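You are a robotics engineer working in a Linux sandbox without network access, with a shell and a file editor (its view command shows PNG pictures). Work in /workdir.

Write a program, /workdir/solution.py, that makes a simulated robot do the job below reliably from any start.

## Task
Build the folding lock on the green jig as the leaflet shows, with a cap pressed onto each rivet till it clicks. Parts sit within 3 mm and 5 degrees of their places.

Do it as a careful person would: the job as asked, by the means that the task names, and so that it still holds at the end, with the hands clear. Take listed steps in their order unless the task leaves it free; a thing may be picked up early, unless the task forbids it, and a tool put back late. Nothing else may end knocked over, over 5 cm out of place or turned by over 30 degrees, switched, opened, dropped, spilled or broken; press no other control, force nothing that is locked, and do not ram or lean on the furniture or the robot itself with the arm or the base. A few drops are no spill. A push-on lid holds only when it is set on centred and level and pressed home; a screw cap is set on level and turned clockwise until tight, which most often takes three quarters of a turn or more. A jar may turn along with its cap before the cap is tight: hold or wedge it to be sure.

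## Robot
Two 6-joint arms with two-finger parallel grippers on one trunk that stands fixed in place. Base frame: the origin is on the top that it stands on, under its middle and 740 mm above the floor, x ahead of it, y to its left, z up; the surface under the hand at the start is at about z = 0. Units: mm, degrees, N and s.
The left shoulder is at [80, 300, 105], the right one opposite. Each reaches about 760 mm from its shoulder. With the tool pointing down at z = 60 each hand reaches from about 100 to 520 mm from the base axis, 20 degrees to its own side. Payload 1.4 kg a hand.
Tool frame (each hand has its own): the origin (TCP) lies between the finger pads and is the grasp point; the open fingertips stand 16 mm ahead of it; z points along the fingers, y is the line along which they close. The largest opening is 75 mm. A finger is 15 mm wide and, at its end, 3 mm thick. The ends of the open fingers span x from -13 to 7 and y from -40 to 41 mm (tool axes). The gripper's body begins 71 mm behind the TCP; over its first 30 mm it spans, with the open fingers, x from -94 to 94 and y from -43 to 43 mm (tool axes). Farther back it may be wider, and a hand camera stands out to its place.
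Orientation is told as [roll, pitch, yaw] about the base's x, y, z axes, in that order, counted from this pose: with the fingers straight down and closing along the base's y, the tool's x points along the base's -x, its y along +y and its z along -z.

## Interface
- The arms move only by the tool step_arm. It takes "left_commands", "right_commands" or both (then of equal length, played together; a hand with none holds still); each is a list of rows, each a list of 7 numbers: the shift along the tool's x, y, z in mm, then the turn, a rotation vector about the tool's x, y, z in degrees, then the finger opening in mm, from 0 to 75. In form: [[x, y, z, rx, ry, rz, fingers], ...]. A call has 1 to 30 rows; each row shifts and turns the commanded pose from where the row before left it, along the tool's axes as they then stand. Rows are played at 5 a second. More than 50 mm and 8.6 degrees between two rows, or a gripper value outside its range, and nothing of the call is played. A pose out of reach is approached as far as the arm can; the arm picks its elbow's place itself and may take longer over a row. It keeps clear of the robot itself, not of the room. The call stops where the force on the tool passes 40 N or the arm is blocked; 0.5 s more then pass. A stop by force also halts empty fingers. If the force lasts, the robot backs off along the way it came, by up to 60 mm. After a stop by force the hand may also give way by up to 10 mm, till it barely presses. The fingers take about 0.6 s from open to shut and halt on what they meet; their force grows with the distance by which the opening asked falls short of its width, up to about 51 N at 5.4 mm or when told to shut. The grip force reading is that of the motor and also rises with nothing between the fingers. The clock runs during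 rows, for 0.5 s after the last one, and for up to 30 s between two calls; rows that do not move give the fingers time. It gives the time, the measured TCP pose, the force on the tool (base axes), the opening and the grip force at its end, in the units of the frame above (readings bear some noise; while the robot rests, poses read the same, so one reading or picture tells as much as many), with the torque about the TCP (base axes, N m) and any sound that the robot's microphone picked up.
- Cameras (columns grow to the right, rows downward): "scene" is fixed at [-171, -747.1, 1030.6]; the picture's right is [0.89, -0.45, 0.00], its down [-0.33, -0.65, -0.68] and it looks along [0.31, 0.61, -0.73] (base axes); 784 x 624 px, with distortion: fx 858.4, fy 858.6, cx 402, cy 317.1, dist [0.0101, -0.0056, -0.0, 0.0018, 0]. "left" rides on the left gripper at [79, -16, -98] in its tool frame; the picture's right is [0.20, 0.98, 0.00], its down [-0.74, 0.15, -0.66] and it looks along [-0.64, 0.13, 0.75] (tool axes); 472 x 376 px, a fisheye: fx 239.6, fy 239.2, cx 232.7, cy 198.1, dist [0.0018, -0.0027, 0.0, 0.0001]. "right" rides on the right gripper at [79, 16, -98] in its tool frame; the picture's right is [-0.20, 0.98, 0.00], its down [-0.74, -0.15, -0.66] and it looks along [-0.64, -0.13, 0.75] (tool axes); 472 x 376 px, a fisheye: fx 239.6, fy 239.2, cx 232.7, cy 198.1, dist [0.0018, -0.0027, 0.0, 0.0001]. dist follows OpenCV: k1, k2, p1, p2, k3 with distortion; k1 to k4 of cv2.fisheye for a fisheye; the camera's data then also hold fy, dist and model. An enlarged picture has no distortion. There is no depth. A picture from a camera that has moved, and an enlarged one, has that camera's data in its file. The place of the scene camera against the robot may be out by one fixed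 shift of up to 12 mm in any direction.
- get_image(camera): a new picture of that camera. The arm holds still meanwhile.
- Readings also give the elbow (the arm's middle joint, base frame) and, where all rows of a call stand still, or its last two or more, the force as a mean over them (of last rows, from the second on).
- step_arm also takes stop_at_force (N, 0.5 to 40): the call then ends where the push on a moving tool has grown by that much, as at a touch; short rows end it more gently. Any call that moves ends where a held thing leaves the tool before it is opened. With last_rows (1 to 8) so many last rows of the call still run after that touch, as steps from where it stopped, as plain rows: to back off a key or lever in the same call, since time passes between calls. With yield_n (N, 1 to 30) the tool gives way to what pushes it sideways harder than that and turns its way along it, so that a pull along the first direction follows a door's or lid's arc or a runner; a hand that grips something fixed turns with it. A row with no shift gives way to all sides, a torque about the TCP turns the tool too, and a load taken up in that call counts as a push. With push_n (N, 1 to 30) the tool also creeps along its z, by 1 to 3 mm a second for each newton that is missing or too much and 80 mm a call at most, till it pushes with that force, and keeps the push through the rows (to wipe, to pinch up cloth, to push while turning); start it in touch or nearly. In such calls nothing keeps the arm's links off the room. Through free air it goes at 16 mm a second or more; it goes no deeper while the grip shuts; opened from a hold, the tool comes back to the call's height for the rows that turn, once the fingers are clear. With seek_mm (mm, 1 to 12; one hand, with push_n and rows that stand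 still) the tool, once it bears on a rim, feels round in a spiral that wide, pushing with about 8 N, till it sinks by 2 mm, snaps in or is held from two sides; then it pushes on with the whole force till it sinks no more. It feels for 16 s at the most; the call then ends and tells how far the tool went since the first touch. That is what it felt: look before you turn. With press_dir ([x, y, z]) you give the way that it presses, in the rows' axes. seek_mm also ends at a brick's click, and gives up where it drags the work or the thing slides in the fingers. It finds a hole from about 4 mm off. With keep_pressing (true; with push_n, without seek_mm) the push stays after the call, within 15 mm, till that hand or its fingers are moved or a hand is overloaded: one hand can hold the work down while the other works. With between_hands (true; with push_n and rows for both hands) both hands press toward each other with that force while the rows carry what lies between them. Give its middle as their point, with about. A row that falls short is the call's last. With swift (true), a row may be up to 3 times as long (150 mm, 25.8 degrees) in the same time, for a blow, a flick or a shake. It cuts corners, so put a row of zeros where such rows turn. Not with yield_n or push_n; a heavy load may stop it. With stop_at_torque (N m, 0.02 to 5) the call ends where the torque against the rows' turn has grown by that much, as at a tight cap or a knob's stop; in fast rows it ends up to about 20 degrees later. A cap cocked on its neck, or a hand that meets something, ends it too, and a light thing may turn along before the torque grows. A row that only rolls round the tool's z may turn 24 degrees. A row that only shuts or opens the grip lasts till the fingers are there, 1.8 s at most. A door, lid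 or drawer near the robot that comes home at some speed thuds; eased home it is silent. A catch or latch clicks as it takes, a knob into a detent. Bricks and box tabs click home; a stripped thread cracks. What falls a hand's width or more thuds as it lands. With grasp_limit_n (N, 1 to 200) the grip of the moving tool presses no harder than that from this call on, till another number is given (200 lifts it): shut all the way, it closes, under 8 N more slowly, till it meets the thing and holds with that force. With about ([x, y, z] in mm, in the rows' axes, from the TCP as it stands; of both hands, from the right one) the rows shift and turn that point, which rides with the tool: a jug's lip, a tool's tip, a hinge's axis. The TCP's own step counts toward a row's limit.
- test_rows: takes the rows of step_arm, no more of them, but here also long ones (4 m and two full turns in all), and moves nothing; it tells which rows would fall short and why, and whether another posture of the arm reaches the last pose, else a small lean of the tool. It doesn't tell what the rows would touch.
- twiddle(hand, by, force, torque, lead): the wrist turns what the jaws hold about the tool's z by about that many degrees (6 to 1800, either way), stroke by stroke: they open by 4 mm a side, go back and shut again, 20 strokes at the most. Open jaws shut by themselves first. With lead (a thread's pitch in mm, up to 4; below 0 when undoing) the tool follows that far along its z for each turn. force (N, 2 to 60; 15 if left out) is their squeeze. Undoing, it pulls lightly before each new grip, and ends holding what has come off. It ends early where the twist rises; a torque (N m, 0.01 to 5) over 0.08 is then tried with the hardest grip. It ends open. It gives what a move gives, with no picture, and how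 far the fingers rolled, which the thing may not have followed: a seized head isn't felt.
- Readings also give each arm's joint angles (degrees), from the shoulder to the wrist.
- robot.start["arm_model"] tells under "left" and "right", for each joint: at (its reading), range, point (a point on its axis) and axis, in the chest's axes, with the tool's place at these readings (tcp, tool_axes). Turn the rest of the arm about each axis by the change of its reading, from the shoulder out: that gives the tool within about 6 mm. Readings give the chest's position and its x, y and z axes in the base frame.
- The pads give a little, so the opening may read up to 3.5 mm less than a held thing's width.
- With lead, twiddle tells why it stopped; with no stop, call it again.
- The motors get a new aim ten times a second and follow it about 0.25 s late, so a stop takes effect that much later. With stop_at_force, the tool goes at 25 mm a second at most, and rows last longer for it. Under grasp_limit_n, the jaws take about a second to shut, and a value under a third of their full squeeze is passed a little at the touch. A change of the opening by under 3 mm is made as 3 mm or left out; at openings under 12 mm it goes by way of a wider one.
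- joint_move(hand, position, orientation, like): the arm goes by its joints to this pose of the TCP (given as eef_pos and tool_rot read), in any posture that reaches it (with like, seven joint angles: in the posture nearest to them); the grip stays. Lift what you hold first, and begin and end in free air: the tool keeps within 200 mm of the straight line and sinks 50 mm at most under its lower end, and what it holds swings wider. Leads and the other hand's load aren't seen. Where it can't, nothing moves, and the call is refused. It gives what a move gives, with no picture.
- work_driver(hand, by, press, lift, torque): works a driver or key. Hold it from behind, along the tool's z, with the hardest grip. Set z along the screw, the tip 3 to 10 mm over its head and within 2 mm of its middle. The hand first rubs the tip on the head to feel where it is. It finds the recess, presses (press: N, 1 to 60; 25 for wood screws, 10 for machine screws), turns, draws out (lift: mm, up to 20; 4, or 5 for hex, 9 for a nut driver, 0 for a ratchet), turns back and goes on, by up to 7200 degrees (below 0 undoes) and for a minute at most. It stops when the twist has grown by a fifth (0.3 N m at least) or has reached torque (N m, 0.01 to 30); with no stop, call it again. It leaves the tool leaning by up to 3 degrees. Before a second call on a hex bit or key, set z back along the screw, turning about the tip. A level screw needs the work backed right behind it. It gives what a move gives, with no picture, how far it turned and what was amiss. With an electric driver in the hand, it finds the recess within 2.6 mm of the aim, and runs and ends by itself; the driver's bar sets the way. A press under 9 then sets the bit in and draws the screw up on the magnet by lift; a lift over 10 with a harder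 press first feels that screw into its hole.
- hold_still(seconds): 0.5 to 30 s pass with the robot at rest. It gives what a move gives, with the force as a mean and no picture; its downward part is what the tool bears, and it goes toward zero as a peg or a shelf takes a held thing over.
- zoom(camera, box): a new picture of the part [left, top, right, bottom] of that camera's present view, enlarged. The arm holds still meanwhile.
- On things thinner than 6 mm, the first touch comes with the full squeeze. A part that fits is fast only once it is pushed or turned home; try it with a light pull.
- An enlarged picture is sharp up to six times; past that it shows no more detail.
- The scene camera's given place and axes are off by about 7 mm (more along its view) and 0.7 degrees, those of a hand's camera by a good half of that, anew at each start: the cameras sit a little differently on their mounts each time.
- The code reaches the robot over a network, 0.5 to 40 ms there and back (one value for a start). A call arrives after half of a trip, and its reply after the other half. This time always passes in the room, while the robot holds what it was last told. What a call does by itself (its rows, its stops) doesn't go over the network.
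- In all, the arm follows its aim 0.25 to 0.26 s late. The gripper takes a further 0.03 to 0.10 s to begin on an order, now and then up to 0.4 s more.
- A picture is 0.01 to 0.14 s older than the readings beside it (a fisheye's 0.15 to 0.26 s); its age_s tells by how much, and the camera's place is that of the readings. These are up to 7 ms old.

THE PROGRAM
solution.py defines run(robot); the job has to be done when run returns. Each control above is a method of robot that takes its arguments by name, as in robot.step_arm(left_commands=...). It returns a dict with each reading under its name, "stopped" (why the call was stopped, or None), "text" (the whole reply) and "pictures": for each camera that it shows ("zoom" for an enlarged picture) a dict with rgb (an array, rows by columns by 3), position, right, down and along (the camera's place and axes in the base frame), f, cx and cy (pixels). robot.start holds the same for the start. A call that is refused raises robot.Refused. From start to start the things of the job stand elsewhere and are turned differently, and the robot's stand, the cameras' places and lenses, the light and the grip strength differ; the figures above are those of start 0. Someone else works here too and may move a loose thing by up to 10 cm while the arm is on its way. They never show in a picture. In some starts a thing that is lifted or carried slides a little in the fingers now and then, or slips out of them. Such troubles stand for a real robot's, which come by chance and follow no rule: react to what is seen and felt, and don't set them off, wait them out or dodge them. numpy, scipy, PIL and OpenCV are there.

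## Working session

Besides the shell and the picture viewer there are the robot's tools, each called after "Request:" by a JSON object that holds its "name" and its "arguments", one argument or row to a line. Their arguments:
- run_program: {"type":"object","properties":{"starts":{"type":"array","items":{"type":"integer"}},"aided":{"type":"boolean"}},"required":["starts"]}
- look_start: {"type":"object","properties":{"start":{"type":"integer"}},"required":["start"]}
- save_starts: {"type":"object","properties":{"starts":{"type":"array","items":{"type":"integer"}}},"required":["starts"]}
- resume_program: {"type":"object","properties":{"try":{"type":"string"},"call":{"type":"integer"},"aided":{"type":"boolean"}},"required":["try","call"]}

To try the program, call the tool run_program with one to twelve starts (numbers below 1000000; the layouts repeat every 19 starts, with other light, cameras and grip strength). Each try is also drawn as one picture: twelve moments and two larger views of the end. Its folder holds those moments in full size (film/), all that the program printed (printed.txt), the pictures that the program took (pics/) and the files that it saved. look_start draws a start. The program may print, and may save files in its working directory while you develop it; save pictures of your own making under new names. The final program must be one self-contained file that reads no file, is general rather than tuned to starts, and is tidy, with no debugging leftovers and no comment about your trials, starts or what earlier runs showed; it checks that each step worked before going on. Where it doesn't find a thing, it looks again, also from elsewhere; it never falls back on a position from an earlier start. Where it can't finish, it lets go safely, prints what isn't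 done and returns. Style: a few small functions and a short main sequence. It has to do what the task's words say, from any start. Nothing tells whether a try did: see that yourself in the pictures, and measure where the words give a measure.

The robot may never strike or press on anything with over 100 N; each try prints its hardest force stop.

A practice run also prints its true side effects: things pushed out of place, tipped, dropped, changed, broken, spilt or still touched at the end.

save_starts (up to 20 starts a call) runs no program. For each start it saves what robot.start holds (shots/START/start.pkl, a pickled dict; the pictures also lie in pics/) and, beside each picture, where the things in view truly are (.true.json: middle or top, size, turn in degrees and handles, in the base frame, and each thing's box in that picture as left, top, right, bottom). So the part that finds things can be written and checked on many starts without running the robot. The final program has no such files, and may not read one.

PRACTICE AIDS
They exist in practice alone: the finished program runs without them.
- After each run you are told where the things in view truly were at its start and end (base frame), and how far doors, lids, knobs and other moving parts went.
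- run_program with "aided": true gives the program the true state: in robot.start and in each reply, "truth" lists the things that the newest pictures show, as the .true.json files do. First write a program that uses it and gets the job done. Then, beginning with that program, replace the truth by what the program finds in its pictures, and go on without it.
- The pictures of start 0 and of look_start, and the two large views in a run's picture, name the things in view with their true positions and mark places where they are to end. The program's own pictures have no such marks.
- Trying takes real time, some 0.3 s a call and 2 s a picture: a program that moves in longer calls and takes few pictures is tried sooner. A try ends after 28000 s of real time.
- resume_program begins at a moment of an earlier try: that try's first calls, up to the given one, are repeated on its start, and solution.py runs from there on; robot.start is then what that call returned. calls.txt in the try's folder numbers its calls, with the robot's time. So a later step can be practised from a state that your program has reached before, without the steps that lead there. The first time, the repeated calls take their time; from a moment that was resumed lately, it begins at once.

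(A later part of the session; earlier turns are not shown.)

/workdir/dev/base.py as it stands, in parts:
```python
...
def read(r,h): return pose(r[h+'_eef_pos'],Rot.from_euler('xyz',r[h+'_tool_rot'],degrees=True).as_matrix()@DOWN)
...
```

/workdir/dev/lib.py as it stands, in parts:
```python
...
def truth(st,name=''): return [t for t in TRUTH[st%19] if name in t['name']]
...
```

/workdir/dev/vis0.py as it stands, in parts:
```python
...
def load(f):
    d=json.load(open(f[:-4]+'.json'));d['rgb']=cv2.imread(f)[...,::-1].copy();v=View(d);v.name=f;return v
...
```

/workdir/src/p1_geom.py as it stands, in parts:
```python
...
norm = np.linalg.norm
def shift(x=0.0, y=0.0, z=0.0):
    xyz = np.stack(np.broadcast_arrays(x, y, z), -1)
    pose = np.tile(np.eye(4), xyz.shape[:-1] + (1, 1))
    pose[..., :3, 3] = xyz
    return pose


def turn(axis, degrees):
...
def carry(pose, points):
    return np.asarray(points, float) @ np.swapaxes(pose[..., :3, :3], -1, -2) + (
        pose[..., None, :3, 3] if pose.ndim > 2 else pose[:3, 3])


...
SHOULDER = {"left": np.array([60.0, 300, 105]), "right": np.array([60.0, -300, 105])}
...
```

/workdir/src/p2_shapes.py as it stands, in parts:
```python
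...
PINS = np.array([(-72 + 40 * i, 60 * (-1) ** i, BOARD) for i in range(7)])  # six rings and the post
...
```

```bash
cd /workdir; cat src/p5_survey.py src/p6_bench.py
```

```text
# ---------------------------------------------------------------- finding the jig and gauging the arms on it

CELL = 2.0
PLAN = np.stack(np.meshgrid(np.arange(20, 660, CELL), np.arange(-620, 620, CELL), indexing="ij"), -1)


def cell_of(points):
    """The row and column of the plan under some points."""
    cells = np.rint((np.asarray(points)[..., :2] - PLAN[0, 0]) / CELL).astype(int)
    return tuple(np.moveaxis(np.clip(cells, 0, np.array(PLAN.shape[:2]) - 1), -1, 0))


def blurred(image, mm):
    return cv2.GaussianBlur(image.astype(np.float32), (0, 0), mm / CELL)


def from_above(view, z):
    """A view laid out on the level z: red and blue against green, brightness (all as logarithms), and where it is valid."""
    points = np.dstack([PLAN, np.full(PLAN.shape[:2], z)])
    coarse = points[1::4, 1::4]
    seen = view.sees(coarse.reshape(-1, 3)).reshape(coarse.shape[:2]).astype(np.uint8)
    seen = cv2.erode(np.kron(seen, np.ones((4, 4), np.uint8)), np.ones((5, 5))) > 0
    logs = np.log(sample(cv2.GaussianBlur(view.rgb.astype(np.float32), (0, 0), 0.7), view.project(points)) + 4)
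    return np.dstack([logs[..., ::2] - logs[..., 1:2], logs[..., 1]]), seen


def gauge_mount(arm, views):
    """Finds how the camera sits on the hand from the outline of the open fingers."""
    views, pieces = [View({**arm.lens, "rgb": view.rgb}, arm.mount) for view in views], fingers(75, -0.05)
    pose = find(views, pieces, [np.eye(4)], [12, 12, 12, 0, 0, 0], 1.5, [5, 5, 5, 0.7, 0.7, 0.7]).pose
    arm.mount = inv(pose) @ arm.mount


def rings_in(view):
    """The directions from the camera to pale rings on green."""
    level = BOARD + 2.2
    picture, seen = from_above(view, level)
    r = norm(np.indices((21, 21)) - 10, axis=0) * CELL
    band, hole, around = (np.clip(np.minimum(r - a, b - r) / CELL + 0.5, 0, 1) for a, b in ((9, 13), (-9, 6), (16, 20)))
    band, hole, around = (cv2.filter2D(picture, -1, zone / zone.sum()) for zone in (band, hole, around))
    red = [1, 0, 1]
    contrast = (2 * band - hole - around) @ red / 2
    found = (contrast > 0.3) & (contrast == cv2.dilate(contrast, np.ones((15, 15)))) & ((band - hole) @ red > 0.25)
    found &= (around[..., :2] < band[..., :2] - [0.1, 0]).all(-1) & (cv2.erode(seen.astype(np.uint8), np.ones((13, 13))) > 0)
    rays = []
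    for i, j in np.argwhere(found[1:-1, 1:-1] & (norm(PLAN - view.eye[:2], axis=-1) < 330)[1:-1, 1:-1]) + 1:
        peak = [(c - a) / (2 * (2 * b - a - c)) for a, b, c in (contrast[i - 1:i + 2, j], contrast[i, j - 1:j + 2])]
        rays.append(carry(inv(view.pose), [*(PLAN[i, j] + CELL * np.array(peak)), level]))
    return [ray / norm(ray) for ray in rays]


def on_level(view, ray, z):
    way = view.pose[:3, :3] @ ray
    return view.eye + way * (z - view.eye[2]) / way[2]


def place_jig(sightings):
    """The pose of the jig, or that turned end for end, that puts its rings nearest to the sightings."""
    votes = np.zeros(PLAN.shape[:2])
    np.add.at(votes, cell_of([on_level(view, ray, BOARD) for view, ray in sightings]), 1)
    votes, middles = np.sqrt(blurred(votes, 12)), PLAN[20:-60:2, 100:-100:2].reshape(-1, 2)
    best = 0, None
    for yaw in range(0, 180, 3):
        score = votes[cell_of(middles[:, None] + carry(turn(Z, yaw), PINS[:6])[:, :2])].sum(1)
        best = max(best, (score.max(), shift(*middles[score.argmax()]) @ turn(Z, yaw)), key=lambda b: b[0])
    return best[1]


def gauge_arms(sightings, jig, reach):
    """Fits the arms' errors and the jig's pose to the sightings within `reach` of a ring; gives that pose and the misses."""
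    rings, groups = PINS[:6] + [0, 0, 2.2], {}
    for view, ray in sightings:
        distances = norm(carry(jig, rings) - on_level(view.arm.locate(view), ray, BOARD), axis=1)
        if distances.min() < reach:
            groups.setdefault(view.arm, []).append((view.q, ray, rings[distances.argmin()]))
    groups = {arm: [np.array(column) for column in zip(*rows)] for arm, rows in groups.items()}

    def adopt(p):
        pose, misses = jig @ shift(p[0], p[1]) @ turn(Z, p[2]), []
        for (arm, (q, rays, points)), errors in zip(groups.items(), p[3:].reshape(-1, 4, 6)):
            arm.errors = USUAL_ERRORS + ERROR_SPREAD * errors
            seen = carry(inv(arm.tool_at(q) @ arm.camera) @ pose, points[:, None])[:, 0]
            misses.append(np.degrees(seen / norm(seen, axis=1, keepdims=True) - rays))
        return pose, np.vstack(misses)

    def residuals(p):
        off = adopt(p)[1] / (reach / 60)
        return np.r_[(off / (1 + (off ** 2).sum(1, keepdims=True) / 4) ** 0.3).ravel(), p[3:]]

    known = [(arm.errors - USUAL_ERRORS) / np.maximum(ERROR_SPREAD, 1e-9) for arm in groups]
    pose, misses = adopt(least_squares(residuals, np.r_[0, 0, 0, np.ravel(known)], method="lm", max_nfev=1500).x)
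    return pose, norm(misses, axis=1)


def right_way_round(jig, views):
    """The rings look the same with the jig turned end for end; its board does not."""
    middle = shift(*PINS[:6].mean(0) * [1, 1, 0])
    ways = [jig, jig @ middle @ turn(Z, 180) @ inv(middle)]
    spread = [2, 2, 2, 0.5, 0.5, 0.5]
    return max(ways, key=lambda way: sum(refine([view.arm.locate(view)], JIG[6:], way, spread, reach=2).evidence for view in views))


# ---------------------------------------------------------------- the bench and moving over it

CLEAR = 52.0  # a height above all parts
EASY_JOINTS = np.array([0, 5, 98, 75, 0, 0])
PARKED = {"left": pointing(270, 400, 145, 20, -4), "right": pointing(290, -340, 145, -10, -4)}


def hand_points(opening):
    """Points on the fingers, from shut to this opening, and on the body of the hand."""
    points = [(x, y, z) for x in np.linspace(-94, 94, 9) for y in (-45, -15, 15, 45) for z in (-71, -120, -190)]
    for z in (16, 13, 9, 4, -2, -10, -20, -33, -47, -62):
        outer = opening / 2 + np.interp(-z, [-16, 11.6, 42, 62], [2.6, 7.3, 19.7, 25])
        for x in np.linspace(-5.2 - 1.15 * (16 - z), 6.5, 3 + (16 - z) // 8):
            points += [(x, y, z) for y in (-outer, 3 - opening / 2, opening / 2 - 3, outer)]
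    return np.array(points)


def covered(points):
    """The cells of the plan under the hull of some points."""
    hull = cv2.convexHull(np.rint((points[:, 1::-1] - PLAN[0, 0, ::-1]) / CELL * 16).astype(np.int32))
    return cv2.fillConvexPoly(np.zeros(PLAN.shape[:2], np.uint8), hull, 1, shift=4) > 0


def stacked(heights, pieces):
    for shape, pose in pieces:
        for corners in shape.solids:
            heights = np.maximum(heights, covered(carry(pose, corners)) * carry(pose, corners)[:, 2].max())
    return heights + np.zeros(PLAN.shape[:2], np.float32)


def widened(heights, mm):
    size = 2 * round(mm / CELL) + 1
    return cv2.dilate(heights.astype(np.float32), cv2.getStructuringElement(cv2.MORPH_ELLIPSE, (size, size)))


def overlap(heights, poses, points):
    """How deep points that ride on each pose dip into a height map; negative where they are above it."""
    placed = carry(poses.astype(np.float32), points)
    return (heights[cell_of(placed)] - placed[..., 2]).max(-1)


class Bench:
    """The arms, and what is known of the top in front of them."""

    def __init__(self, robot):
        self.robot, self.arms = robot, [Arm(robot, "right"), Arm(robot, "left")]
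        self.random = np.random.default_rng(0)
        self.jig, self.boards = None, []
        self.built, self.loose = [], []  # parts on the jig, in its frame, and parts elsewhere
        self.trunk = 400.0 * (np.min([norm(PLAN - p[:2], axis=-1) for p in (np.zeros(2), *SHOULDER.values())], 0) < 55)
        self.tall = self.trunk

    @property
    def assembly(self):
        return JIG + [part.piece for part in self.built]

    @property
    def slabs(self):
        return self.boards + moved(self.jig, JIG[7:8])

    def pieces(self, without=None):
        jig = moved(self.jig, self.assembly) if self.jig is not None else []
        return self.boards + jig + [part.piece for part in self.loose if part is not without]

    def near(self, point, without=None):
        """The pieces that may hide something at this point."""
        return [(shape, pose) for shape, pose in self.pieces(without) if norm(pose[:2, 3] - point[:2]) < 60 + shape.radius]

    def levels(self):
        """The height of whatever a loose part would lie on."""
        return np.maximum(stacked(0, self.boards), BOARD * (stacked(0, self.slabs[-1:]) > 0))

    def heights(self, without=None):
        return stacked(self.tall, self.pieces(without))


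def travel(bench, arm, tool, load=np.zeros((0, 3))):
    """Takes an arm through free air, with the other one out of the way and as high as it needs to be."""
    for other in bench.arms:
        if other is not arm and not other.parked:
            other.follow(clear_way(bench, other, PARKED[other.hand]))
            other.parked = True
    arm.parked = False
    arm.follow(clear_way(bench, arm, tool, load), rest=2)


def clear_way(bench, arm, tool, load=np.zeros((0, 3))):
    heights, points = widened(bench.heights(), 10), np.vstack([hand_points(arm.grip), load])
    ends = np.array([arm.aim, arm.motors_for(tool) + arm.droop(tool)])

    def way(share):
        return np.vstack([ends + share * (EASY_JOINTS - ends) * [0, 1, 1, 1, 1, 0], ends[1:]])

    def risk(share):
        tools = arm.tool_at(np.linspace(*way(share)[:2], 40))
        return np.maximum(0, overlap(heights, tools, points) + 25).mean() + 2 * share

    return way(min((0, 0.15, 0.3, 0.5, 0.75, 1), key=risk))


def vantages(bench, arm, count=4000):
    """Joint angles, drawn at random, at which the hand is well clear of everything."""
    low, high = [120, -260, 85, -180, -32, -22], [480, 260, 150, 180, 32, 22]
    x, y, *rest = bench.random.uniform(low, high, (4 * count, 6)).T
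    tools = pointing(x, y * 1.5 + SHOULDER[arm.hand][1] / 2, *rest)
    q = arm.motors_for(tools)
    keep = (joint_room(q) > 8) & (norm(tools[:, :2, 3] - SHOULDER[arm.hand][:2], axis=1) > 190) & (abs(q[:, 0]) < 85)
    q, tools = q[keep][:count], tools[keep][:count]
    return q[overlap(np.maximum(widened(bench.heights(), 30), CLEAR), tools, hand_points(75)[::3]) < -25]


def sight(arm, q, points):
    """For each set of joint angles: the distance along the top from the camera to each point, infinite if it is hidden."""
    lens, tools = View(arm.lens, arm.camera, [*fingers(75, 9), (PALM, shift(-40))]), arm.tool_at(q)
    back, eyes = inv(tools), (tools @ lens.pose)[:, :2, 3]
    return np.array([np.where(lens.sees(carry(back, point[None])[:, 0], border=30), norm(eyes - point[:2], axis=1), np.inf)
                     for point in points]).T


def ring_vantages(bench, arm, count=10):
    """Widely differing joint angles from which most rings are in view."""
    q = vantages(bench, arm)
    rings = (sight(arm, q, carry(bench.jig, PINS[:6])) < 270).sum(1)
    q = q[rings >= min(4, np.sort(rings)[-10 * count])]
    chosen = [np.median(q, 0)]
    for _ in range(count):
        chosen.append(q[norm((q[:, None] - chosen) / [20, 20, 30, 30, 25, 60], axis=-1).min(1).argmax()])
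    return sorted(chosen[1:], key=lambda q: q[5])


def look_from(bench, arm, tool):
    arm.grip = 75.0
    travel(bench, arm, tool)
    return arm.look()


def overview(bench):
    """Pictures of the whole top, never twice from quite the same places."""
    places = [(330, 300, 0), (380, 310, 50), (290, 320, 90), (300, 300, -85), (290, 140, 35), (260, 130, -40), (230, 60, -110)]
    views = []
    for arm, side in zip(bench.arms, (-1, 1)):
        for x, y, yaw in places + bench.random.uniform(-1, 1, (len(places), 3)) * [8, 15, 6]:
            views.append(look_from(bench, arm, pointing(x, side * y, 140, side * yaw, -4)))
    return views


def gauge(bench):
    """Finds the jig and learns each arm's errors from views of its rings; gives those views."""
    views = overview(bench)
    for arm in bench.arms:
        gauge_mount(arm, [view for view in views if view.arm is arm])
    sightings = [(view, ray) for view in views for ray in rings_in(view.arm.locate(view))]
    if len(sightings) < 8:
        raise Trouble("the jig was not found")
    jig = place_jig(sightings)
    for reach in (35, 15):
        jig, _ = gauge_arms(sightings, jig, reach)
    bench.jig = right_way_round(jig, views)
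    far_end = carry(bench.jig, JIG[7][0].corners)[:, 0].max()
    unknown = np.maximum(2 * (PLAN[..., 0] - far_end), norm(PLAN - bench.jig[:2, 3], axis=-1) - 300)
    bench.tall = np.maximum(bench.trunk, unknown)
    for arm in bench.arms[::-1]:
        for q in ring_vantages(bench, arm):
            views.append(look_from(bench, arm, arm.tool_at(q)))
            sightings += [(views[-1], ray) for ray in rings_in(views[-1])]
    for reach in (35, 15, 7):
        jig, misses = gauge_arms(sightings, jig, reach)
    if np.median(misses) > 0.4:
        raise Trouble("the views of the jig do not agree")
    bench.jig = right_way_round(jig, views)
    return views
```

```bash
cd /workdir; cat src/p7_scan.py dev/lib.py dev/log.py dev/e9.py
```

```text
# ---------------------------------------------------------------- mapping the top

TRAY = [(slab(299, 189, 0.3, 8, 5), np.eye(4))]
LEAFLET = [(Shape([at_height(outline(0, 297, 210, 1, 1), 0)], spacing=5), shift(z=4.5) @ turn(Y, -60.5))]
WORK_AREA = (PLAN[..., 0] > 110) & (np.min([norm(PLAN - p[:2], axis=-1) for p in SHOULDER.values()], 0) < 540)
RAILS = 17.0  # the level of the links on their rack
FLAT = [5, 5, 0.3, 0.1, 0.1, 3]  # the spread of a pose on a known level


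def mosaic(views, z):
    """The level z as the nearest views show it: redness, blueness and brightness against the bare top."""
    pictures, distances = np.zeros((3, len(views), *PLAN.shape[:2]), np.float16), []
    for n, view in enumerate(views):
        picture, seen = from_above(view, z)
        pictures[:, n] = np.moveaxis(picture, -1, 0)
        distances.append(np.where(seen, norm(PLAN - view.eye[:2], axis=-1), 999).astype(np.int16))
    used = distances < np.minimum(450, np.min(distances, 0) + 130)
    middle, seen = np.maximum(0, used.sum(0) - 1)[None] // 2, used.any(0)
    medians = [np.take_along_axis(np.sort(np.where(used, p, 99), 0), middle, 0)[0].astype(float) for p in pictures]
    return [seen * (median - np.median(median[seen & (PLAN[..., 0] < 400)])) for median in medians]


def depth_in(mask):
    """How far each cell lies inside a mask, in mm."""
    return cv2.distanceTransform(mask.astype(np.uint8), cv2.DIST_L2, 5).clip(0, 1000) * CELL


def patches(mask, least, thinnest, gaps=0.0):
    """The patches of a mask of at least so many square mm, without their thin parts and with their gaps filled."""
    mask = depth_in(depth_in(depth_in(mask) <= thinnest / 2) <= (thinnest + gaps) / 2) > gaps / 2
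    count, labels, stats, _ = cv2.connectedComponentsWithStats(mask.astype(np.uint8))
    return [labels == i for i in range(1, count) if stats[i, 4] * CELL ** 2 > least]


def place_of(patch):
    """The middle of a patch, with x along its length."""
    points = PLAN[patch]
    return shift(*points.mean(0)) @ turn(Z, heading(np.linalg.eigh(np.cov(points.T))[1][:, 1]))


def leaflet_heights(bench, views):
    """The leaflet stands somewhere beyond the jig."""
    far_end = carry(bench.jig, JIG[7][0].corners)[:, 0].max()
    places = [shift(far_end + x, bench.jig[1, 3] + y) for x in (20, 80, 140) for y in range(-150, 151, 60)]
    fit = find(closest(views, np.array([far_end, bench.jig[1, 3], 0]), 24)[::3], LEAFLET, places, [40, 40, 0, 0, 0, 4], 5, [10, 10, 2, 0.3, 1, 3])
    if fit.match < 0.5:
        return np.clip(2 * (PLAN[..., 0] - far_end), 0, 400)
    x, y, _ = carry(inv(fit.pose), at_height(PLAN.reshape(-1, 2), 0)).T.reshape(3, *PLAN.shape[:2])
    return widened(np.clip(6 + 1.8 * x, 0, 270) * (abs(y) < 210), 4)


def chart(bench, views):
    """Maps the wooden boards on which the parts lie, the leaflet and any heap of cloth."""
    red, blue, _ = mosaic(views, 8)
    bench.boards = []
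    for patch in patches((red - blue > 0.35) & (red < 0.7), 20000, 10, 44):
        poses = place_of(patch) @ turn(Z, [-12, -6, 0, 6, 12])
        pose = find(closest(views, poses[0, :3, 3], 6), TRAY, poses, [30, 30, 0, 0, 0, 3], 3, FLAT).pose
        bench.boards.append((TRAY[0][0], shift(*pose[:2, 3], 1) @ turn(Z, heading(pose[:3, 0]))))
    bench.tall = np.maximum(bench.trunk, leaflet_heights(bench, views))
    for patch in patches((red < -0.3) & (bench.tall == 0) & (widened(stacked(0, moved(bench.jig, JIG)), 20) == 0), 2500, 8, 30):
        bench.tall = np.maximum(bench.tall, patch * np.minimum(130, 40 + 2 * depth_in(patch)))


# ---------------------------------------------------------------- finding the parts

def shadow(view, corners, z):
    """The cells of the level z that some corners cover in a view."""
    way = corners - view.eye
    return covered(view.eye + way * (z - view.eye[2]) / way[:, 2:])


def large_suspects(bench, views):
    """Dark bars and large orange patches, as (kind, pose on the plan)."""
    red, blue, bright = mosaic(views, 20)
    bare, wood = bench.heights() == 0, np.percentile(red[bench.levels() == 9], 75) if bench.boards else 0.35
    bright = bright - blurred(bright * bare, 50) / (blurred(bare, 50) + 1e-6)
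    free = (bench.tall == 0) & (widened(stacked(0, moved(bench.jig, bench.assembly[len(JIG):])), 6) == 0) & (PLAN[..., 0] > 100)
    grey = (abs(red) < 0.15) & ((bright < -0.33) | (depth_in(bench.levels() > 0) > 6))
    masks = (LINK, grey, 1800), (HEAD, red > wood + 0.11, 1000)
    return [(kind, place_of(patch)) for kind, mask, least in masks for patch in patches(mask & free, least, 14, 4)]


def oddness(bench, view, z):
    """How much each place differs from the surface that it is on, times how well the view tells that, and that weight."""
    picture, seen = from_above(view, z)
    coarse = np.clip(picture * [100, 100, 40] + [128, 128, 0], 0, 255).astype(np.uint8)
    slabs = [carry(pose, shape.corners) for shape, pose in bench.slabs]
    bare = ~np.any([shadow(view, corners, z) for corners in slabs], 0)
    for shape, pose in moved(bench.jig, bench.assembly) + [part.piece for part in bench.loose if not part.kind.round]:
        if shape is not JIG[7][0]:
            seen &= ~shadow(view, carry(pose, shape.corners), z)
    odd, told = np.zeros(seen.shape), np.zeros(seen.shape)
    neutral = (np.indices(seen.shape).sum(0) % 2 * 255).astype(np.uint8)[..., None]
    for surface in [bare] + [shadow(view, corners[corners[:, 2] > 5], z) for corners in slabs]:
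        inside = depth_in(surface & seen) > 2.5
        usual = cv2.medianBlur(np.where(inside[..., None], coarse, neutral), 21).astype(np.float32)
        odd, told = odd + inside * norm((coarse - usual) / [67, 67, 40], axis=-1), told + inside
    weight = told * np.exp(-norm(PLAN - view.eye[:2], axis=-1) / 70)
    return odd * weight, weight


def small_suspects(bench, views):
    """Spots that differ from their surface, the plainest first, as points."""
    total = sum(np.array(oddness(bench, view, 10)) for view in views)
    odd = blurred(total[0], 4) / (blurred(total[1], 4) + 0.02)
    apart = depth_in(stacked(bench.tall, [part.piece for part in bench.loose if not part.kind.round]) == 0)
    rank = odd * np.clip(apart / 30, 0, 1) * np.where(bench.levels() == BOARD, 0.5, 1)
    spots = (apart > 5) & (odd > 0.13) & (odd == widened(odd, 16))
    return at_height(PLAN[spots][np.argsort(-rank[spots])], 12)


def looks_like(view, kind, pose):
    """Whether a part's colour is there: caps and the head are orange, the rest is grey."""
    inside = carry(pose, kind.middle + 0.6 * (kind.shape.solids[-1 if kind.round else 0] - kind.middle))
    red, green, _ = sample(view.rgb, view.project(inside)[None])[0].T + 4.0
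    redness = np.median(np.log(red / green))
    return redness > 0.33 if kind in (CAP, HEAD) else -0.2 < redness < 0.4


def recognise(bench, views, kind, place, reach):
    """The best fit of a part of some kind near a pose on the plan, whichever way up and on whichever level it lies."""
    levels = set(bench.levels()[cell_of(carry(place, at_height(circle(reach + 5), 0)))])
    yaws, pitch, fits = [-6, 6, 174, 186] if kind is LINK else np.arange(0, 360, 20), 1.3 if kind.round else 2.5, []
    for rest in kind.rests:
        for level in levels | ({RAILS} if kind is LINK else set()):
            poses = place @ kind.grounded(kind.lying(rest, yaws), level)
            reaches = [reach, reach, 0, 0, 0, 0 if len(poses) == 1 else 7 if kind is LINK else 10]
            fits.append(find(views, kind.pieces, poses, reaches, pitch, [4, 4, 1, 1, 1, 8], tries=6))
    best = max([Fit(place)] + [fit for fit in fits if looks_like(views[0], kind, fit.pose)], key=lambda fit: fit.evidence)
    if len(levels) > 1 and 0 < best.match < 0.62:
        lean = 24 if kind.round else 10
        leaning = find(views, kind.pieces, [best.pose], [6, 6, 0, lean, lean, 0], pitch, [4, 4, 3, 6, 6, 6])
        best = leaning if leaning.match > best.match + 0.06 else best
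    return best


def visits(bench, points, within):
    """Brings a camera near to each of some points; yields its arm and the numbers of the points that are then in view."""
    places = [vantages(bench, arm) for arm in bench.arms]
    distances = [sight(arm, q, points) for arm, q in zip(bench.arms, places)]
    least = np.array([np.maximum(d.min(0), within - 25) + norm(points - SHOULDER[arm.hand], axis=1) / 100
                      for arm, d in zip(bench.arms, distances)])
    for n, (arm, q) in enumerate(zip(bench.arms, places)):
        near = (distances[n] < least[n] + 25) & (least.argmin(0) == n)
        while near.any():
            best = np.argmax(near.sum(1) - norm(q - arm.q, axis=1) / 100 - 9 * ~near.any(1))
            arm.grip = 75.0
            travel(bench, arm, arm.tool_at(q[best]))
            yield arm, np.flatnonzero(near[best])
            near &= ~near[best]


import sys,os,json,glob,pickle,time
import numpy as np
np.set_printoptions(precision=2,suppress=True,linewidth=190)
for _f in sorted(glob.glob('/workdir/src/p*.py')): exec(compile(open(_f).read(),_f,'exec'))
def loadpic(f):
    d=json.load(open(f[:-4]+'.json'));d['rgb']=cv2.imread(f)[...,::-1].copy();return d
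def picpose(p):
    T=shift(*p['position']);U,_,V=np.linalg.svd(np.array([p['right'],p['down'],p['along']]).T);T[:3,:3]=U@V;return T
def picfiles(run,log):
    fs=sorted([f for f in glob.glob(run+'/pics/*.png') if not os.path.basename(f).startswith('000')],key=lambda f:int(os.path.basename(f).split('_')[0]))
    idx=[i for i,l in enumerate(log) if l[0] in('get_image','zoom')]
    return dict(zip(idx,fs))
def overlay(view,items,k=2,gain=None,text=''):
    im=view.rgb[...,::-1].astype(np.float32);g=gain or min(3,230/np.percentile(im,99));im=cv2.resize(np.clip(im*g,0,255).astype(np.uint8),None,fx=k,fy=k,interpolation=cv2.INTER_CUBIC)
    for (pieces,pose,around),col in zip(items,[(0,255,255),(255,0,255),(255,255,0),(0,0,255)]*9):
        e=Edges(view,pieces,pose,around)
        for u in view.project(carry(pose,e.points)): cv2.circle(im,tuple(int(x) for x in np.rint(((u+.5)*k-.5)*8)),5 if k>1 else 4,col,-1,cv2.LINE_AA,3)
    for i,t in enumerate(text.split('\n')): cv2.putText(im,t,(4,14+14*i),0,.45,(255,255,255),1)
    return im
def sheet(ims,out,cols=3,scale=1):
    h=max(i.shape[0] for i in ims);w=max(i.shape[1] for i in ims);M=np.zeros((-(-len(ims)//cols)*h,cols*w,3),np.uint8)
    for n,i in enumerate(ims): r,c=divmod(n,cols);M[r*h:r*h+i.shape[0],c*w:c*w+i.shape[1]]=i
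    cv2.imwrite(out,M if scale==1 else cv2.resize(M,None,fx=scale,fy=scale,interpolation=cv2.INTER_AREA))
I4=np.eye(4)
class Replay:
    """plays a logged run back, ignoring the arguments"""
    class Refused(Exception): pass
    def __init__(s,run):
        s.log=pickle.load(open(run+'/log.pkl','rb'));s.files=picfiles(run,s.log);s.i=0;s.run=run
        s.start=dict(s.log[0][2]);s.start['pictures']={c:dict(p,rgb=cv2.imread(f'{run}/pics/000_{c}.png')[...,::-1].copy()) for c,p in s.start['pictures'].items()}
    def reply(s,i):
        r=dict(s.log[i][2])
        if i in s.files: r['pictures']={c:dict(p,rgb=cv2.imread(s.files[i])[...,::-1].copy()) for c,p in r['pictures'].items()}
        return r
    def __getattr__(s,n):
        def f(**k):
            s.i+=1;assert s.log[s.i][0]==n,(s.i,n,s.log[s.i][0]);return s.reply(s.i)
        return f
def rundir(st,first=12):
    return [d for d in sorted(glob.glob(f'/workdir/runs/*_start{st}')) if int(os.path.basename(d)[:3])>=first][0]
def logged_views(run):
    r=Replay(run);arms={h:Arm(r,h) for h in('right','left')};views=[]
    for i,(n,k,rep,tag) in enumerate(r.log[1:],1):
        if n=='step_arm':
            for h in arms:
                if h+'_commands' in k: arms[h].take(rep)
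        if n=='get_image': views.append(arms[k['camera']].view(r.reply(i)['pictures'][k['camera']]))
    return r,arms,views
TRUTH=pickle.load(open('/workdir/dev/truth.pkl','rb'))
def truth(st,name=''): return [t for t in TRUTH[st%19] if name in t['name']]
def calibrated(st,first=14):
    r,arms,views=logged_views(rundir(st,first));cal,jig=pickle.load(open(f'/workdir/tmp/cal{st}.pkl','rb'))
    for h,a in arms.items(): a.mount,a.errors=cal[h]
    for v in views: v.arm.locate(v)
    b=Bench(r);b.arms=[arms['right'],arms['left']];b.jig=jig
    T=truth(st,'jig')[0];b.W=jig@inv(shift(*T['centre'][:2])@turn(Z,T['yaw']))
    return b,views
def show_plan(m):
    m=np.nan_to_num(m,nan=0);g=m[...,2];im=np.exp(np.dstack([m[...,1]+g,g,m[...,0]+g]))
    return np.clip(im*220/np.percentile(im,99),0,255).astype(np.uint8)[::-1,::-1].copy()
def plan_px(p,k=1):
    c=(np.asarray(p)[...,:2]-PLAN[0,0])/CELL;return np.stack([(PLAN.shape[1]-1-c[...,1]+.5)*k-.5,(PLAN.shape[0]-1-c[...,0]+.5)*k-.5],-1)
import resource
def rss(): return resource.getrusage(resource.RUSAGE_SELF).ru_maxrss//1024
def loaded(run):
    """bench and all views (with .tag, .i) of a run that saved cal.pkl"""
    r=Replay(run);arms={h:Arm(r,h) for h in('right','left')};views=[];cal,jig=pickle.load(open(run+'/cal.pkl','rb'))
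    for h,a in arms.items(): a.mount,a.errors=cal[h]
    for i,(n,k,rep,tag) in enumerate(r.log[1:],1):
        if n=='step_arm':
            for h in arms:
                if h+'_commands' in k: arms[h].take(rep)
        if n in('get_image','zoom'):
            v=arms[k['camera']].view(r.reply(i)['pictures'][k['camera'] if n=='get_image' else 'zoom']);v.tag,v.i=tag,i;views.append(v)
    b=Bench(r);b.arms=[arms['right'],arms['left']];b.jig=jig;st=int(run.rstrip('/').split('start')[1])
    T=truth(st,'jig')[0];b.W=jig@inv(shift(*T['centre'][:2])@turn(Z,T['yaw']))
    return b,views
import pickle as _pickle
np.set_printoptions(precision=2,suppress=True,linewidth=200)
class Log:
    def __init__(s,robot): s.r=robot;s.log=[];s.Refused=robot.Refused;s.start=robot.start;s.tag=None;s.log.append(('start',{},s.strip(robot.start),None))
    def strip(s,r): return {k:(v if k!='pictures' else {c:{a:b for a,b in p.items() if a!='rgb'} for c,p in v.items()}) for k,v in r.items()}
    def __getattr__(s,n):
        def f(**k):
            r=getattr(s.r,n)(**k);s.log.append((n,k,s.strip(r),s.tag));return r
        return f
    def save(s): _pickle.dump(s.log,open('log.pkl','wb'))
def run(robot):
    robot=Log(robot)
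    try:
        bench=Bench(robot);views=gauge(bench);views=[v.arm.locate(v) for v in views];chart(bench,views)
        _pickle.dump(({a.hand:(a.mount,a.errors) for a in bench.arms},bench.jig),open('cal.pkl','wb'))
        area=WORK_AREA&(bench.tall==0);robot.tag='area'
        views=[arm.look() for arm,_ in visits(bench,at_height(PLAN[::20,::20][area[::20,::20]],10),170)]
        for k,p in large_suspects(bench,views):
            V=sorted([v for v in views if v.sees(p[None,:3,3]+[0,0,10]).all()],key=lambda v:norm(v.eye[:2]-p[:2,3]))[:3]
            f=recognise(bench,V,k,p,20)
            if f.match>.35: bench.loose.append(Part(k,f.pose))
        F=[s for s in small_suspects(bench,views) if area[cell_of(s[1][:3,3])]][:16]
        print(len(views),len(bench.loose),sum(k is CAP for k,p in F))
        for rep in range(2):
            G=[s for s in F if rep==0 or s[0] is RIVET]
            P=np.array([[*p[:2,3],14] for k,p in G])
            for arm,ns in visits(bench,P,120):
                for n in ns:
                    robot.tag=(G[n][0].name,G[n][1]);arm.zoom(P[n][None],26)
    finally: robot.save()
```

```bash
cd /workdir; ls start0/pics runs | head -120; python3 -c "
import pickle
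T=pickle.load(open('dev/truth.pkl','rb'))
for t in T[0]: print(t)
"; cat dev/s15.py
```

```text
runs:
002_start17
003_start17
004_start17
006_start28
006_start36
007_start36
008_start36
009_start36
010_start36
011_start36
012_start0
012_start1
012_start2
012_start3
012_start4
012_start5
012_start6
012_start7
012_start8
012_start9
013_start10
013_start11
013_start12
013_start13
013_start14
013_start15
013_start16
013_start17
013_start18
014_start20
014_start21
014_start22
014_start23
014_start25
014_start26
014_start32
014_start36
015_start38
015_start39
015_start40
015_start44
015_start47
015_start49
015_start52
015_start54
016_start39
016_start41

start0/pics:
000_left.json
000_left.png
000_right.json
000_right.png
000_scene.json
000_scene.png
{'name': 'green link jig', 'centre': [252.0, 102.0, 19.0], 'size': [380.0, 170.0, 37.0], 'yaw': 179.0, 'tilt': 0, 'foot_top_z': [0.0, 37.0]}
{'name': 'steel rivet', 'centre': [412.0, -115.0, 22.0], 'size': [16.0, 16.0, 25.0], 'yaw': 50.0, 'tilt': 0, 'foot_top_z': [9.0, 34.0]}
{'name': 'steel rivet', 'centre': [300.0, -179.0, 22.0], 'size': [16.0, 16.0, 25.0], 'yaw': 56.0, 'tilt': 0, 'foot_top_z': [9.0, 34.0]}
{'name': 'steel rivet', 'centre': [277.0, -274.0, 22.0], 'size': [16.0, 16.0, 25.0], 'yaw': -165.0, 'tilt': 0, 'foot_top_z': [9.0, 34.0]}
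{'name': 'steel rivet', 'centre': [316.0, -296.0, 22.0], 'size': [16.0, 16.0, 25.0], 'yaw': -161.0, 'tilt': 0, 'foot_top_z': [9.0, 34.0]}
{'name': 'steel rivet', 'centre': [274.0, -98.0, 14.0], 'size': [16.0, 16.0, 25.0], 'yaw': 56.0, 'tilt': 22, 'foot_top_z': [-1.0, 30.0]}
{'name': 'steel rivet', 'centre': [240.0, -230.0, 22.0], 'size': [16.0, 16.0, 25.0], 'yaw': 109.0, 'tilt': 0, 'foot_top_z': [9.0, 34.0]}
{'name': 'black link', 'centre': [205.0, 435.0, 21.0], 'size': [149.0, 24.0, 7.0], 'yaw': -90.0, 'tilt': 0, 'foot_top_z': [17.0, 24.0]}
{'name': 'black link', 'centre': [253.0, 435.0, 21.0], 'size': [149.0, 24.0, 7.0], 'yaw': -90.0, 'tilt': 0, 'foot_top_z': [17.0, 24.0]}
{'name': 'black link', 'centre': [301.0, 435.0, 21.0], 'size': [149.0, 24.0, 7.0], 'yaw': -90.0, 'tilt': 0, 'foot_top_z': [17.0, 24.0]}
{'name': 'black link', 'centre': [349.0, 435.0, 21.0], 'size': [149.0, 24.0, 7.0], 'yaw': -90.0, 'tilt': 0, 'foot_top_z': [17.0, 24.0]}
{'name': 'black link', 'centre': [397.0, 435.0, 21.0], 'size': [149.0, 24.0, 7.0], 'yaw': -90.0, 'tilt': 0, 'foot_top_z': [17.0, 24.0]}
{'name': 'black link', 'centre': [445.0, 435.0, 21.0], 'size': [149.0, 24.0, 7.0], 'yaw': -90.0, 'tilt': 0, 'foot_top_z': [17.0, 24.0]}
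{'name': 'orange lock head', 'centre': [437.0, -205.0, 24.0], 'size': [111.0, 40.0, 30.0], 'yaw': -90.0, 'tilt': 0, 'foot_top_z': [9.0, 39.0]}
{'name': 'orange rivet cap', 'centre': [386.0, -186.0, 15.0], 'size': [18.0, 18.0, 13.0], 'yaw': -14.0, 'tilt': 0, 'foot_top_z': [9.0, 22.0]}
{'name': 'orange rivet cap', 'centre': [221.0, -119.0, 15.0], 'size': [18.0, 18.0, 13.0], 'yaw': 22.0, 'tilt': 0, 'foot_top_z': [9.0, 22.0]}
{'name': 'orange rivet cap', 'centre': [345.0, -254.0, 15.0], 'size': [18.0, 18.0, 13.0], 'yaw': -37.0, 'tilt': 0, 'foot_top_z': [9.0, 22.0]}
{'name': 'orange rivet cap', 'centre': [197.0, -272.0, 15.0], 'size': [18.0, 18.0, 13.0], 'yaw': 9.0, 'tilt': 0, 'foot_top_z': [9.0, 22.0]}
exec(open('dev/lib.py').read())
ims=[]
for st in map(int,sys.argv[2:]):
    b,views=loaded(f'runs/015_start{st}');chart(b,views[:34]);V=[v for v in views if v.tag=='area'];out=''
    for k,p in large_suspects(b,V):
        f=recognise(b,closest(V,p[:3,3]+[0,0,20],3),k,p,20);q=inv(b.W)@f.pose
        if f.match>.35: b.loose.append(Part(k,f.pose));out+=' %s %.0f,%.0f,%.1f/%.0f/%.0f %.2f;'%(k.name[:2],*q[:3,3],heading(q[:3,0]),np.degrees(np.arccos(q[2,2])),f.match)
    S=carry(inv(b.W),small_suspects(b,V))
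    ranks=[int(np.argmin(norm(S[:,:2]-t['centre'][:2],axis=1))) for t in truth(st,'rivet')]
    print(st,out,'\n   ',len(S),ranks);T=[];Fa=[];t=time.time()
    for v in views:
        if isinstance(v.tag,tuple):
            p=v.tag[1];fs=[recognise(b,[v],k,p,15) for k in(RIVET,CAP)];i=int(fs[1].evidence>fs[0].evidence);k=(RIVET,CAP)[i];f=fs[i]
            m=(inv(b.W)@f.pose@[*k.middle,1])[:3];d=min(truth(st,'steel'),key=lambda t:norm(np.array(t['centre'][:2])-m[:2]));e=m-d['centre']
            tilt=angle_between(f.pose[:3,2],np.array([0,0,1.]));true=norm(e[:2])<14
            (T if true or v.tag[0]=='cap' else Fa).append('%s%.0f:%.2f/%.0f'%(k.name[0],tilt,f.match,f.evidence)+('(%.0f)'%norm(e) if true else ''))
            if (true and (d['tilt'] or f.match<.5)) or (not true and .3<f.match<.5):
                ims.append(cv2.resize(overlay(v,[(k.pieces,f.pose,())],1),None,fx=.55,fy=.55,interpolation=cv2.INTER_AREA))
                cv2.putText(ims[-1],'%d %s %.2f %s'%(st,k.name,f.match,'e%.1f'%norm(e) if true else 'x'),(3,250),0,.55,(255,255,255),2)
    print('   T',*T,'\n   F',*Fa,'%.0fs'%(time.time()-t))
sheet(ims[:18],sys.argv[1],6)
```

View /workdir/start0/pics/000_scene.png

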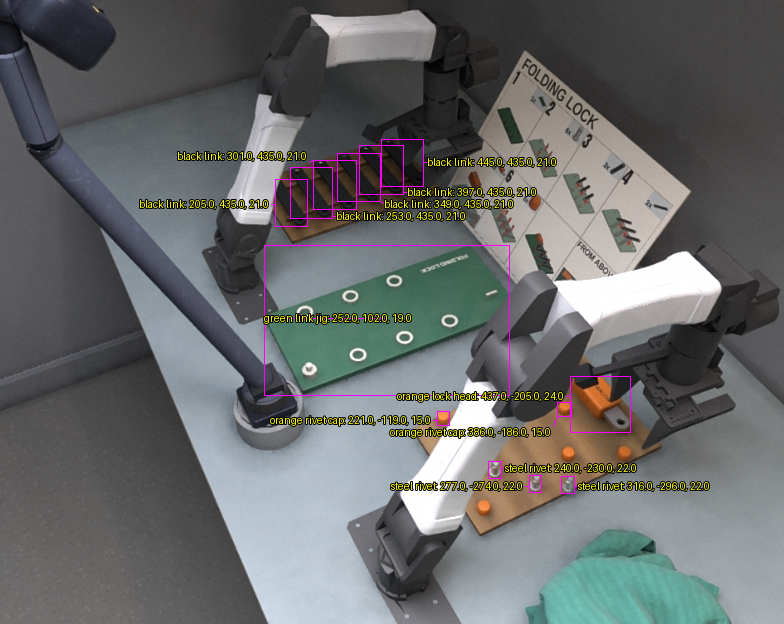

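```bash
cd /workdir; cat > dev/s18.py <<'E'
exec(open('dev/lib.py').read())
for st in range(19):
    T=truth(st,'jig')[0];J=shift(*T['centre'][:2])@turn(Z,T['yaw']);P=carry(J,PINS)
    d=lambda p:'%3.0f/%3.0f'%(norm(p[:2]-SHOULDER['right'][:2]),norm(p[:2]-SHOULDER['left'][:2]))
    print(st,'jig',T['centre'][:2],T['yaw'],'pins R/L',*[d(p) for p in P],'head',d(carry(J,[-132,60,0])))
    print('    links',*[d(np.array(t['centre'])) for t in truth(st,'black')],'yaw',*[int(t['yaw']) for t in truth(st,'black')],'head',*[(d(np.array(t['centre'])),t['yaw'],t['tilt']) for t in truth(st,'lock head')])
    print('    riv',*[d(np.array(t['centre']))+('t%d'%t['tilt'] if t['tilt'] else '') for t in truth(st,'steel')],'caps',*[d(np.array(t['centre']))+('t%d'%t['tilt'] if t['tilt'] else '') for t in truth(st,'cap')])
E
python3 dev/s18.py
```

```text
0 jig [252.0, 102.0] 179.0 pins R/L 430/369 513/264 388/316 485/200 359/276 469/151 346/256 head 469/415
    links 749/198 760/236 774/276 790/319 809/363 830/408 yaw -90 -90 -90 -90 -90 -90 head ('389/630', -90.0, 0)
    riv 398/544 269/536 219/614 256/649 294/452t22 193/560 caps 345/585 242/449 289/623 140/588
1 jig [355.0, 65.0] -90.0 pins R/L 563/391 461/311 503/430 395/368 450/480 334/432 406/537 head 611/370
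    links 712/213 727/257 744/303 764/349 787/396 811/443 yaw -90 -90 -90 -90 -90 -90 head ('435/773', -22.0, 0)
    riv 229/656 211/591 252/717t99 421/669 260/560 337/726 caps 187/668 158/696t87 296/628
2 jig [305.0, 115.0] -90.0 pins R/L 575/325 484/240 509/361 411/298 447/409 341/364 392/467 head 626/310
    links 749/198 760/236 774/276 790/319 809/363 830/408 yaw -90 -90 -90 -90 -90 -90 head ('389/630', -90.0, 0)
    riv 243/523 231/640 267/679t99 194/653t99 471/607t99 320/648 caps 285/494 271/549 199/593 329/575
3 jig [305.0, 15.0] -90.0 pins R/L 493/372 393/313 433/423 325/381 380/482 263/453 339/546 head 541/341
    links 651/149 664/196 679/244 698/291 719/339 743/387 yaw -90 -90 -90 -90 -90 -90 head ('407/690', -31.0, 0)
    riv 200/553 171/504t99 413/813 150/638 272/764t99 230/738 caps 237/611 199/677 161/679
4 jig [305.0, 15.0] -90.0 pins R/L 493/372 393/313 433/423 325/381 380/482 263/453 339/546 head 541/341
    links 651/149 664/196 679/244 698/291 719/339 743/387 yaw -90 -90 -90 -90 -90 -90 head ('412/741', -163.0, 10)
    riv 165/720 140/589 240/741 302/645 430/680 216/687 caps 324/745 220/565 181/547
5 jig [355.0, 65.0] -90.0 pins R/L 563/391 461/311 503/430 395/368 450/480 334/432 406/537 head 611/370
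    links 712/213 727/257 744/303 764/349 787/396 811/443 yaw -90 -90 -90 -90 -90 -90 head ('451/770', 163.0, 0)
    riv 305/631 320/683 235/465t99 462/647 305/537 402/633 caps 269/612 237/715t180 354/653
6 jig [355.0, 165.0] -90.0 pins R/L 644/361 550/257 579/383 479/298 518/419 411/353 463/467 head 695/355
    links 809/269 822/305 837/345 855/386 875/429 897/473 yaw -90 -90 -90 -90 -90 -90 head ('496/699', -50.0, 11)
    riv 204/615t99 371/660 291/611 386/536 442/494t99 357/423t99 caps 198/528 273/469
7 jig [311.0, -111.0] -177.0 pins R/L 352/570 376/448 278/532 317/406 208/504 270/377 148/487 head 409/604
    links 617/196 633/243 653/291 676/339 701/387 729/435 yaw -90 -90 -90 -90 -90 -90 head ('421/783', -86.0, 0)
    riv 355/799 286/793 278/737 479/810t99 366/721 271/667 caps 435/699 268/627
8 jig [355.0, 65.0] -90.0 pins R/L 563/391 461/311 503/430 395/368 450/480 334/432 406/537 head 611/370
    links 712/213 727/257 744/303 764/349 787/396 811/443 yaw -90 -90 -90 -90 -90 -90 head ('429/700', -90.0, 0)
    riv 276/703 288/625 311/582 436/771 193/701t99 380/634 caps 450/599t180 227/496 351/662
9 jig [355.0, 65.0] -90.0 pins R/L 563/391 461/311 503/430 395/368 450/480 334/432 406/537 head 611/370
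    links 712/213 727/257 744/303 764/349 787/396 811/443 yaw -90 -90 -90 -90 -90 -90 head ('454/769', 108.0, 0)
    riv 407/580t99 322/718 226/705t99 507/687t99 370/607 386/735 caps 407/665 442/678 226/506 261/551
10 jig [355.0, 65.0] -90.0 pins R/L 563/391 461/311 503/430 395/368 450/480 334/432 406/537 head 611/370
    links 712/213 727/257 744/303 764/349 787/396 811/443 yaw -90 -90 -90 -90 -90 -90 head ('429/700', -90.0, 0)
    riv 359/704 238/582 269/635 373/565 210/679 297/535 caps 225/522 294/689
11 jig [305.0, 15.0] -90.0 pins R/L 493/372 393/313 433/423 325/381 380/482 263/453 339/546 head 541/341
    links 651/149 664/196 679/244 698/291 719/339 743/387 yaw -90 -90 -90 -90 -90 -90 head ('438/775', 63.0, 11)
    riv 374/638 236/682 271/678 235/603 154/674 164/552 caps 179/715 244/559 194/686
12 jig [355.0, 65.0] -90.0 pins R/L 563/391 461/311 503/430 395/368 450/480 334/432 406/537 head 611/370
    links 712/213 727/257 744/303 764/349 787/396 811/443 yaw -90 -90 -90 -90 -90 -90 head ('416/705', -93.0, 0)
    riv 221/507 311/725 181/644 251/607 316/615 305/544 caps 404/613 278/642
13 jig [304.0, -11.0] -174.0 pins R/L 400/485 443/366 333/444 393/319 274/413 353/287 228/397 head 452/522
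    links 712/213 727/257 744/303 764/349 787/396 811/443 yaw -90 -90 -90 -90 -90 -90 head ('436/682', -42.0, 0)
    riv 290/733t99 446/770 242/577 353/702 287/662 245/618 caps 319/579 197/636
14 jig [305.0, 15.0] -90.0 pins R/L 493/372 393/313 433/423 325/381 380/482 263/453 339/546 head 541/341
    links 651/149 664/196 679/244 698/291 719/339 743/387 yaw -90 -90 -90 -90 -90 -90 head ('402/697', 21.0, 0)
    riv 181/734t99 289/750 218/606 258/576 271/702 126/529t99 caps 174/621 295/649 360/768 184/537
15 jig [355.0, 115.0] -90.0 pins R/L 603/373 505/280 540/404 436/331 483/448 371/391 432/501 head 652/359
    links 760/237 774/278 791/321 809/365 831/410 854/455 yaw -90 -90 -90 -90 -90 -90 head ('435/682', -94.0, 0)
    riv 271/529 244/610 400/584 451/615 324/600 245/487 caps 291/654 272/446 266/572
16 jig [306.0, -39.0] -94.0 pins R/L 452/413 352/357 394/465 284/424 344/525 224/495 307/589 head 500/379
    links 617/196 633/243 653/291 676/339 701/387 729/435 yaw -90 -90 -90 -90 -90 -90 head ('468/783', 125.0, 11)
    riv 373/843t99 270/722 370/788 319/688 280/783 272/756 caps 412/867t180 224/652
17 jig [305.0, 65.0] -90.0 pins R/L 533/346 438/275 470/390 367/338 412/444 301/407 363/505 head 583/322
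    links 700/168 712/211 726/256 743/301 763/348 786/394 yaw -90 -90 -90 -90 -90 -90 head ('375/674', -89.0, 0)
    riv 222/554 161/614 386/597 179/542 211/636 102/659t99 caps 308/526 216/503 280/696
18 jig [304.0, 64.0] 43.0 pins R/L 389/284 397/399 463/280 476/404 539/298 556/425 616/335 head 335/302
    links 712/213 727/257 744/303 764/349 787/396 811/443 yaw -90 -90 -90 -90 -90 -90 head ('422/728', -97.0, 0)
    riv 438/649 284/558 210/538 224/711t99 363/588 310/740t99 caps 216/621 251/661 370/690
```

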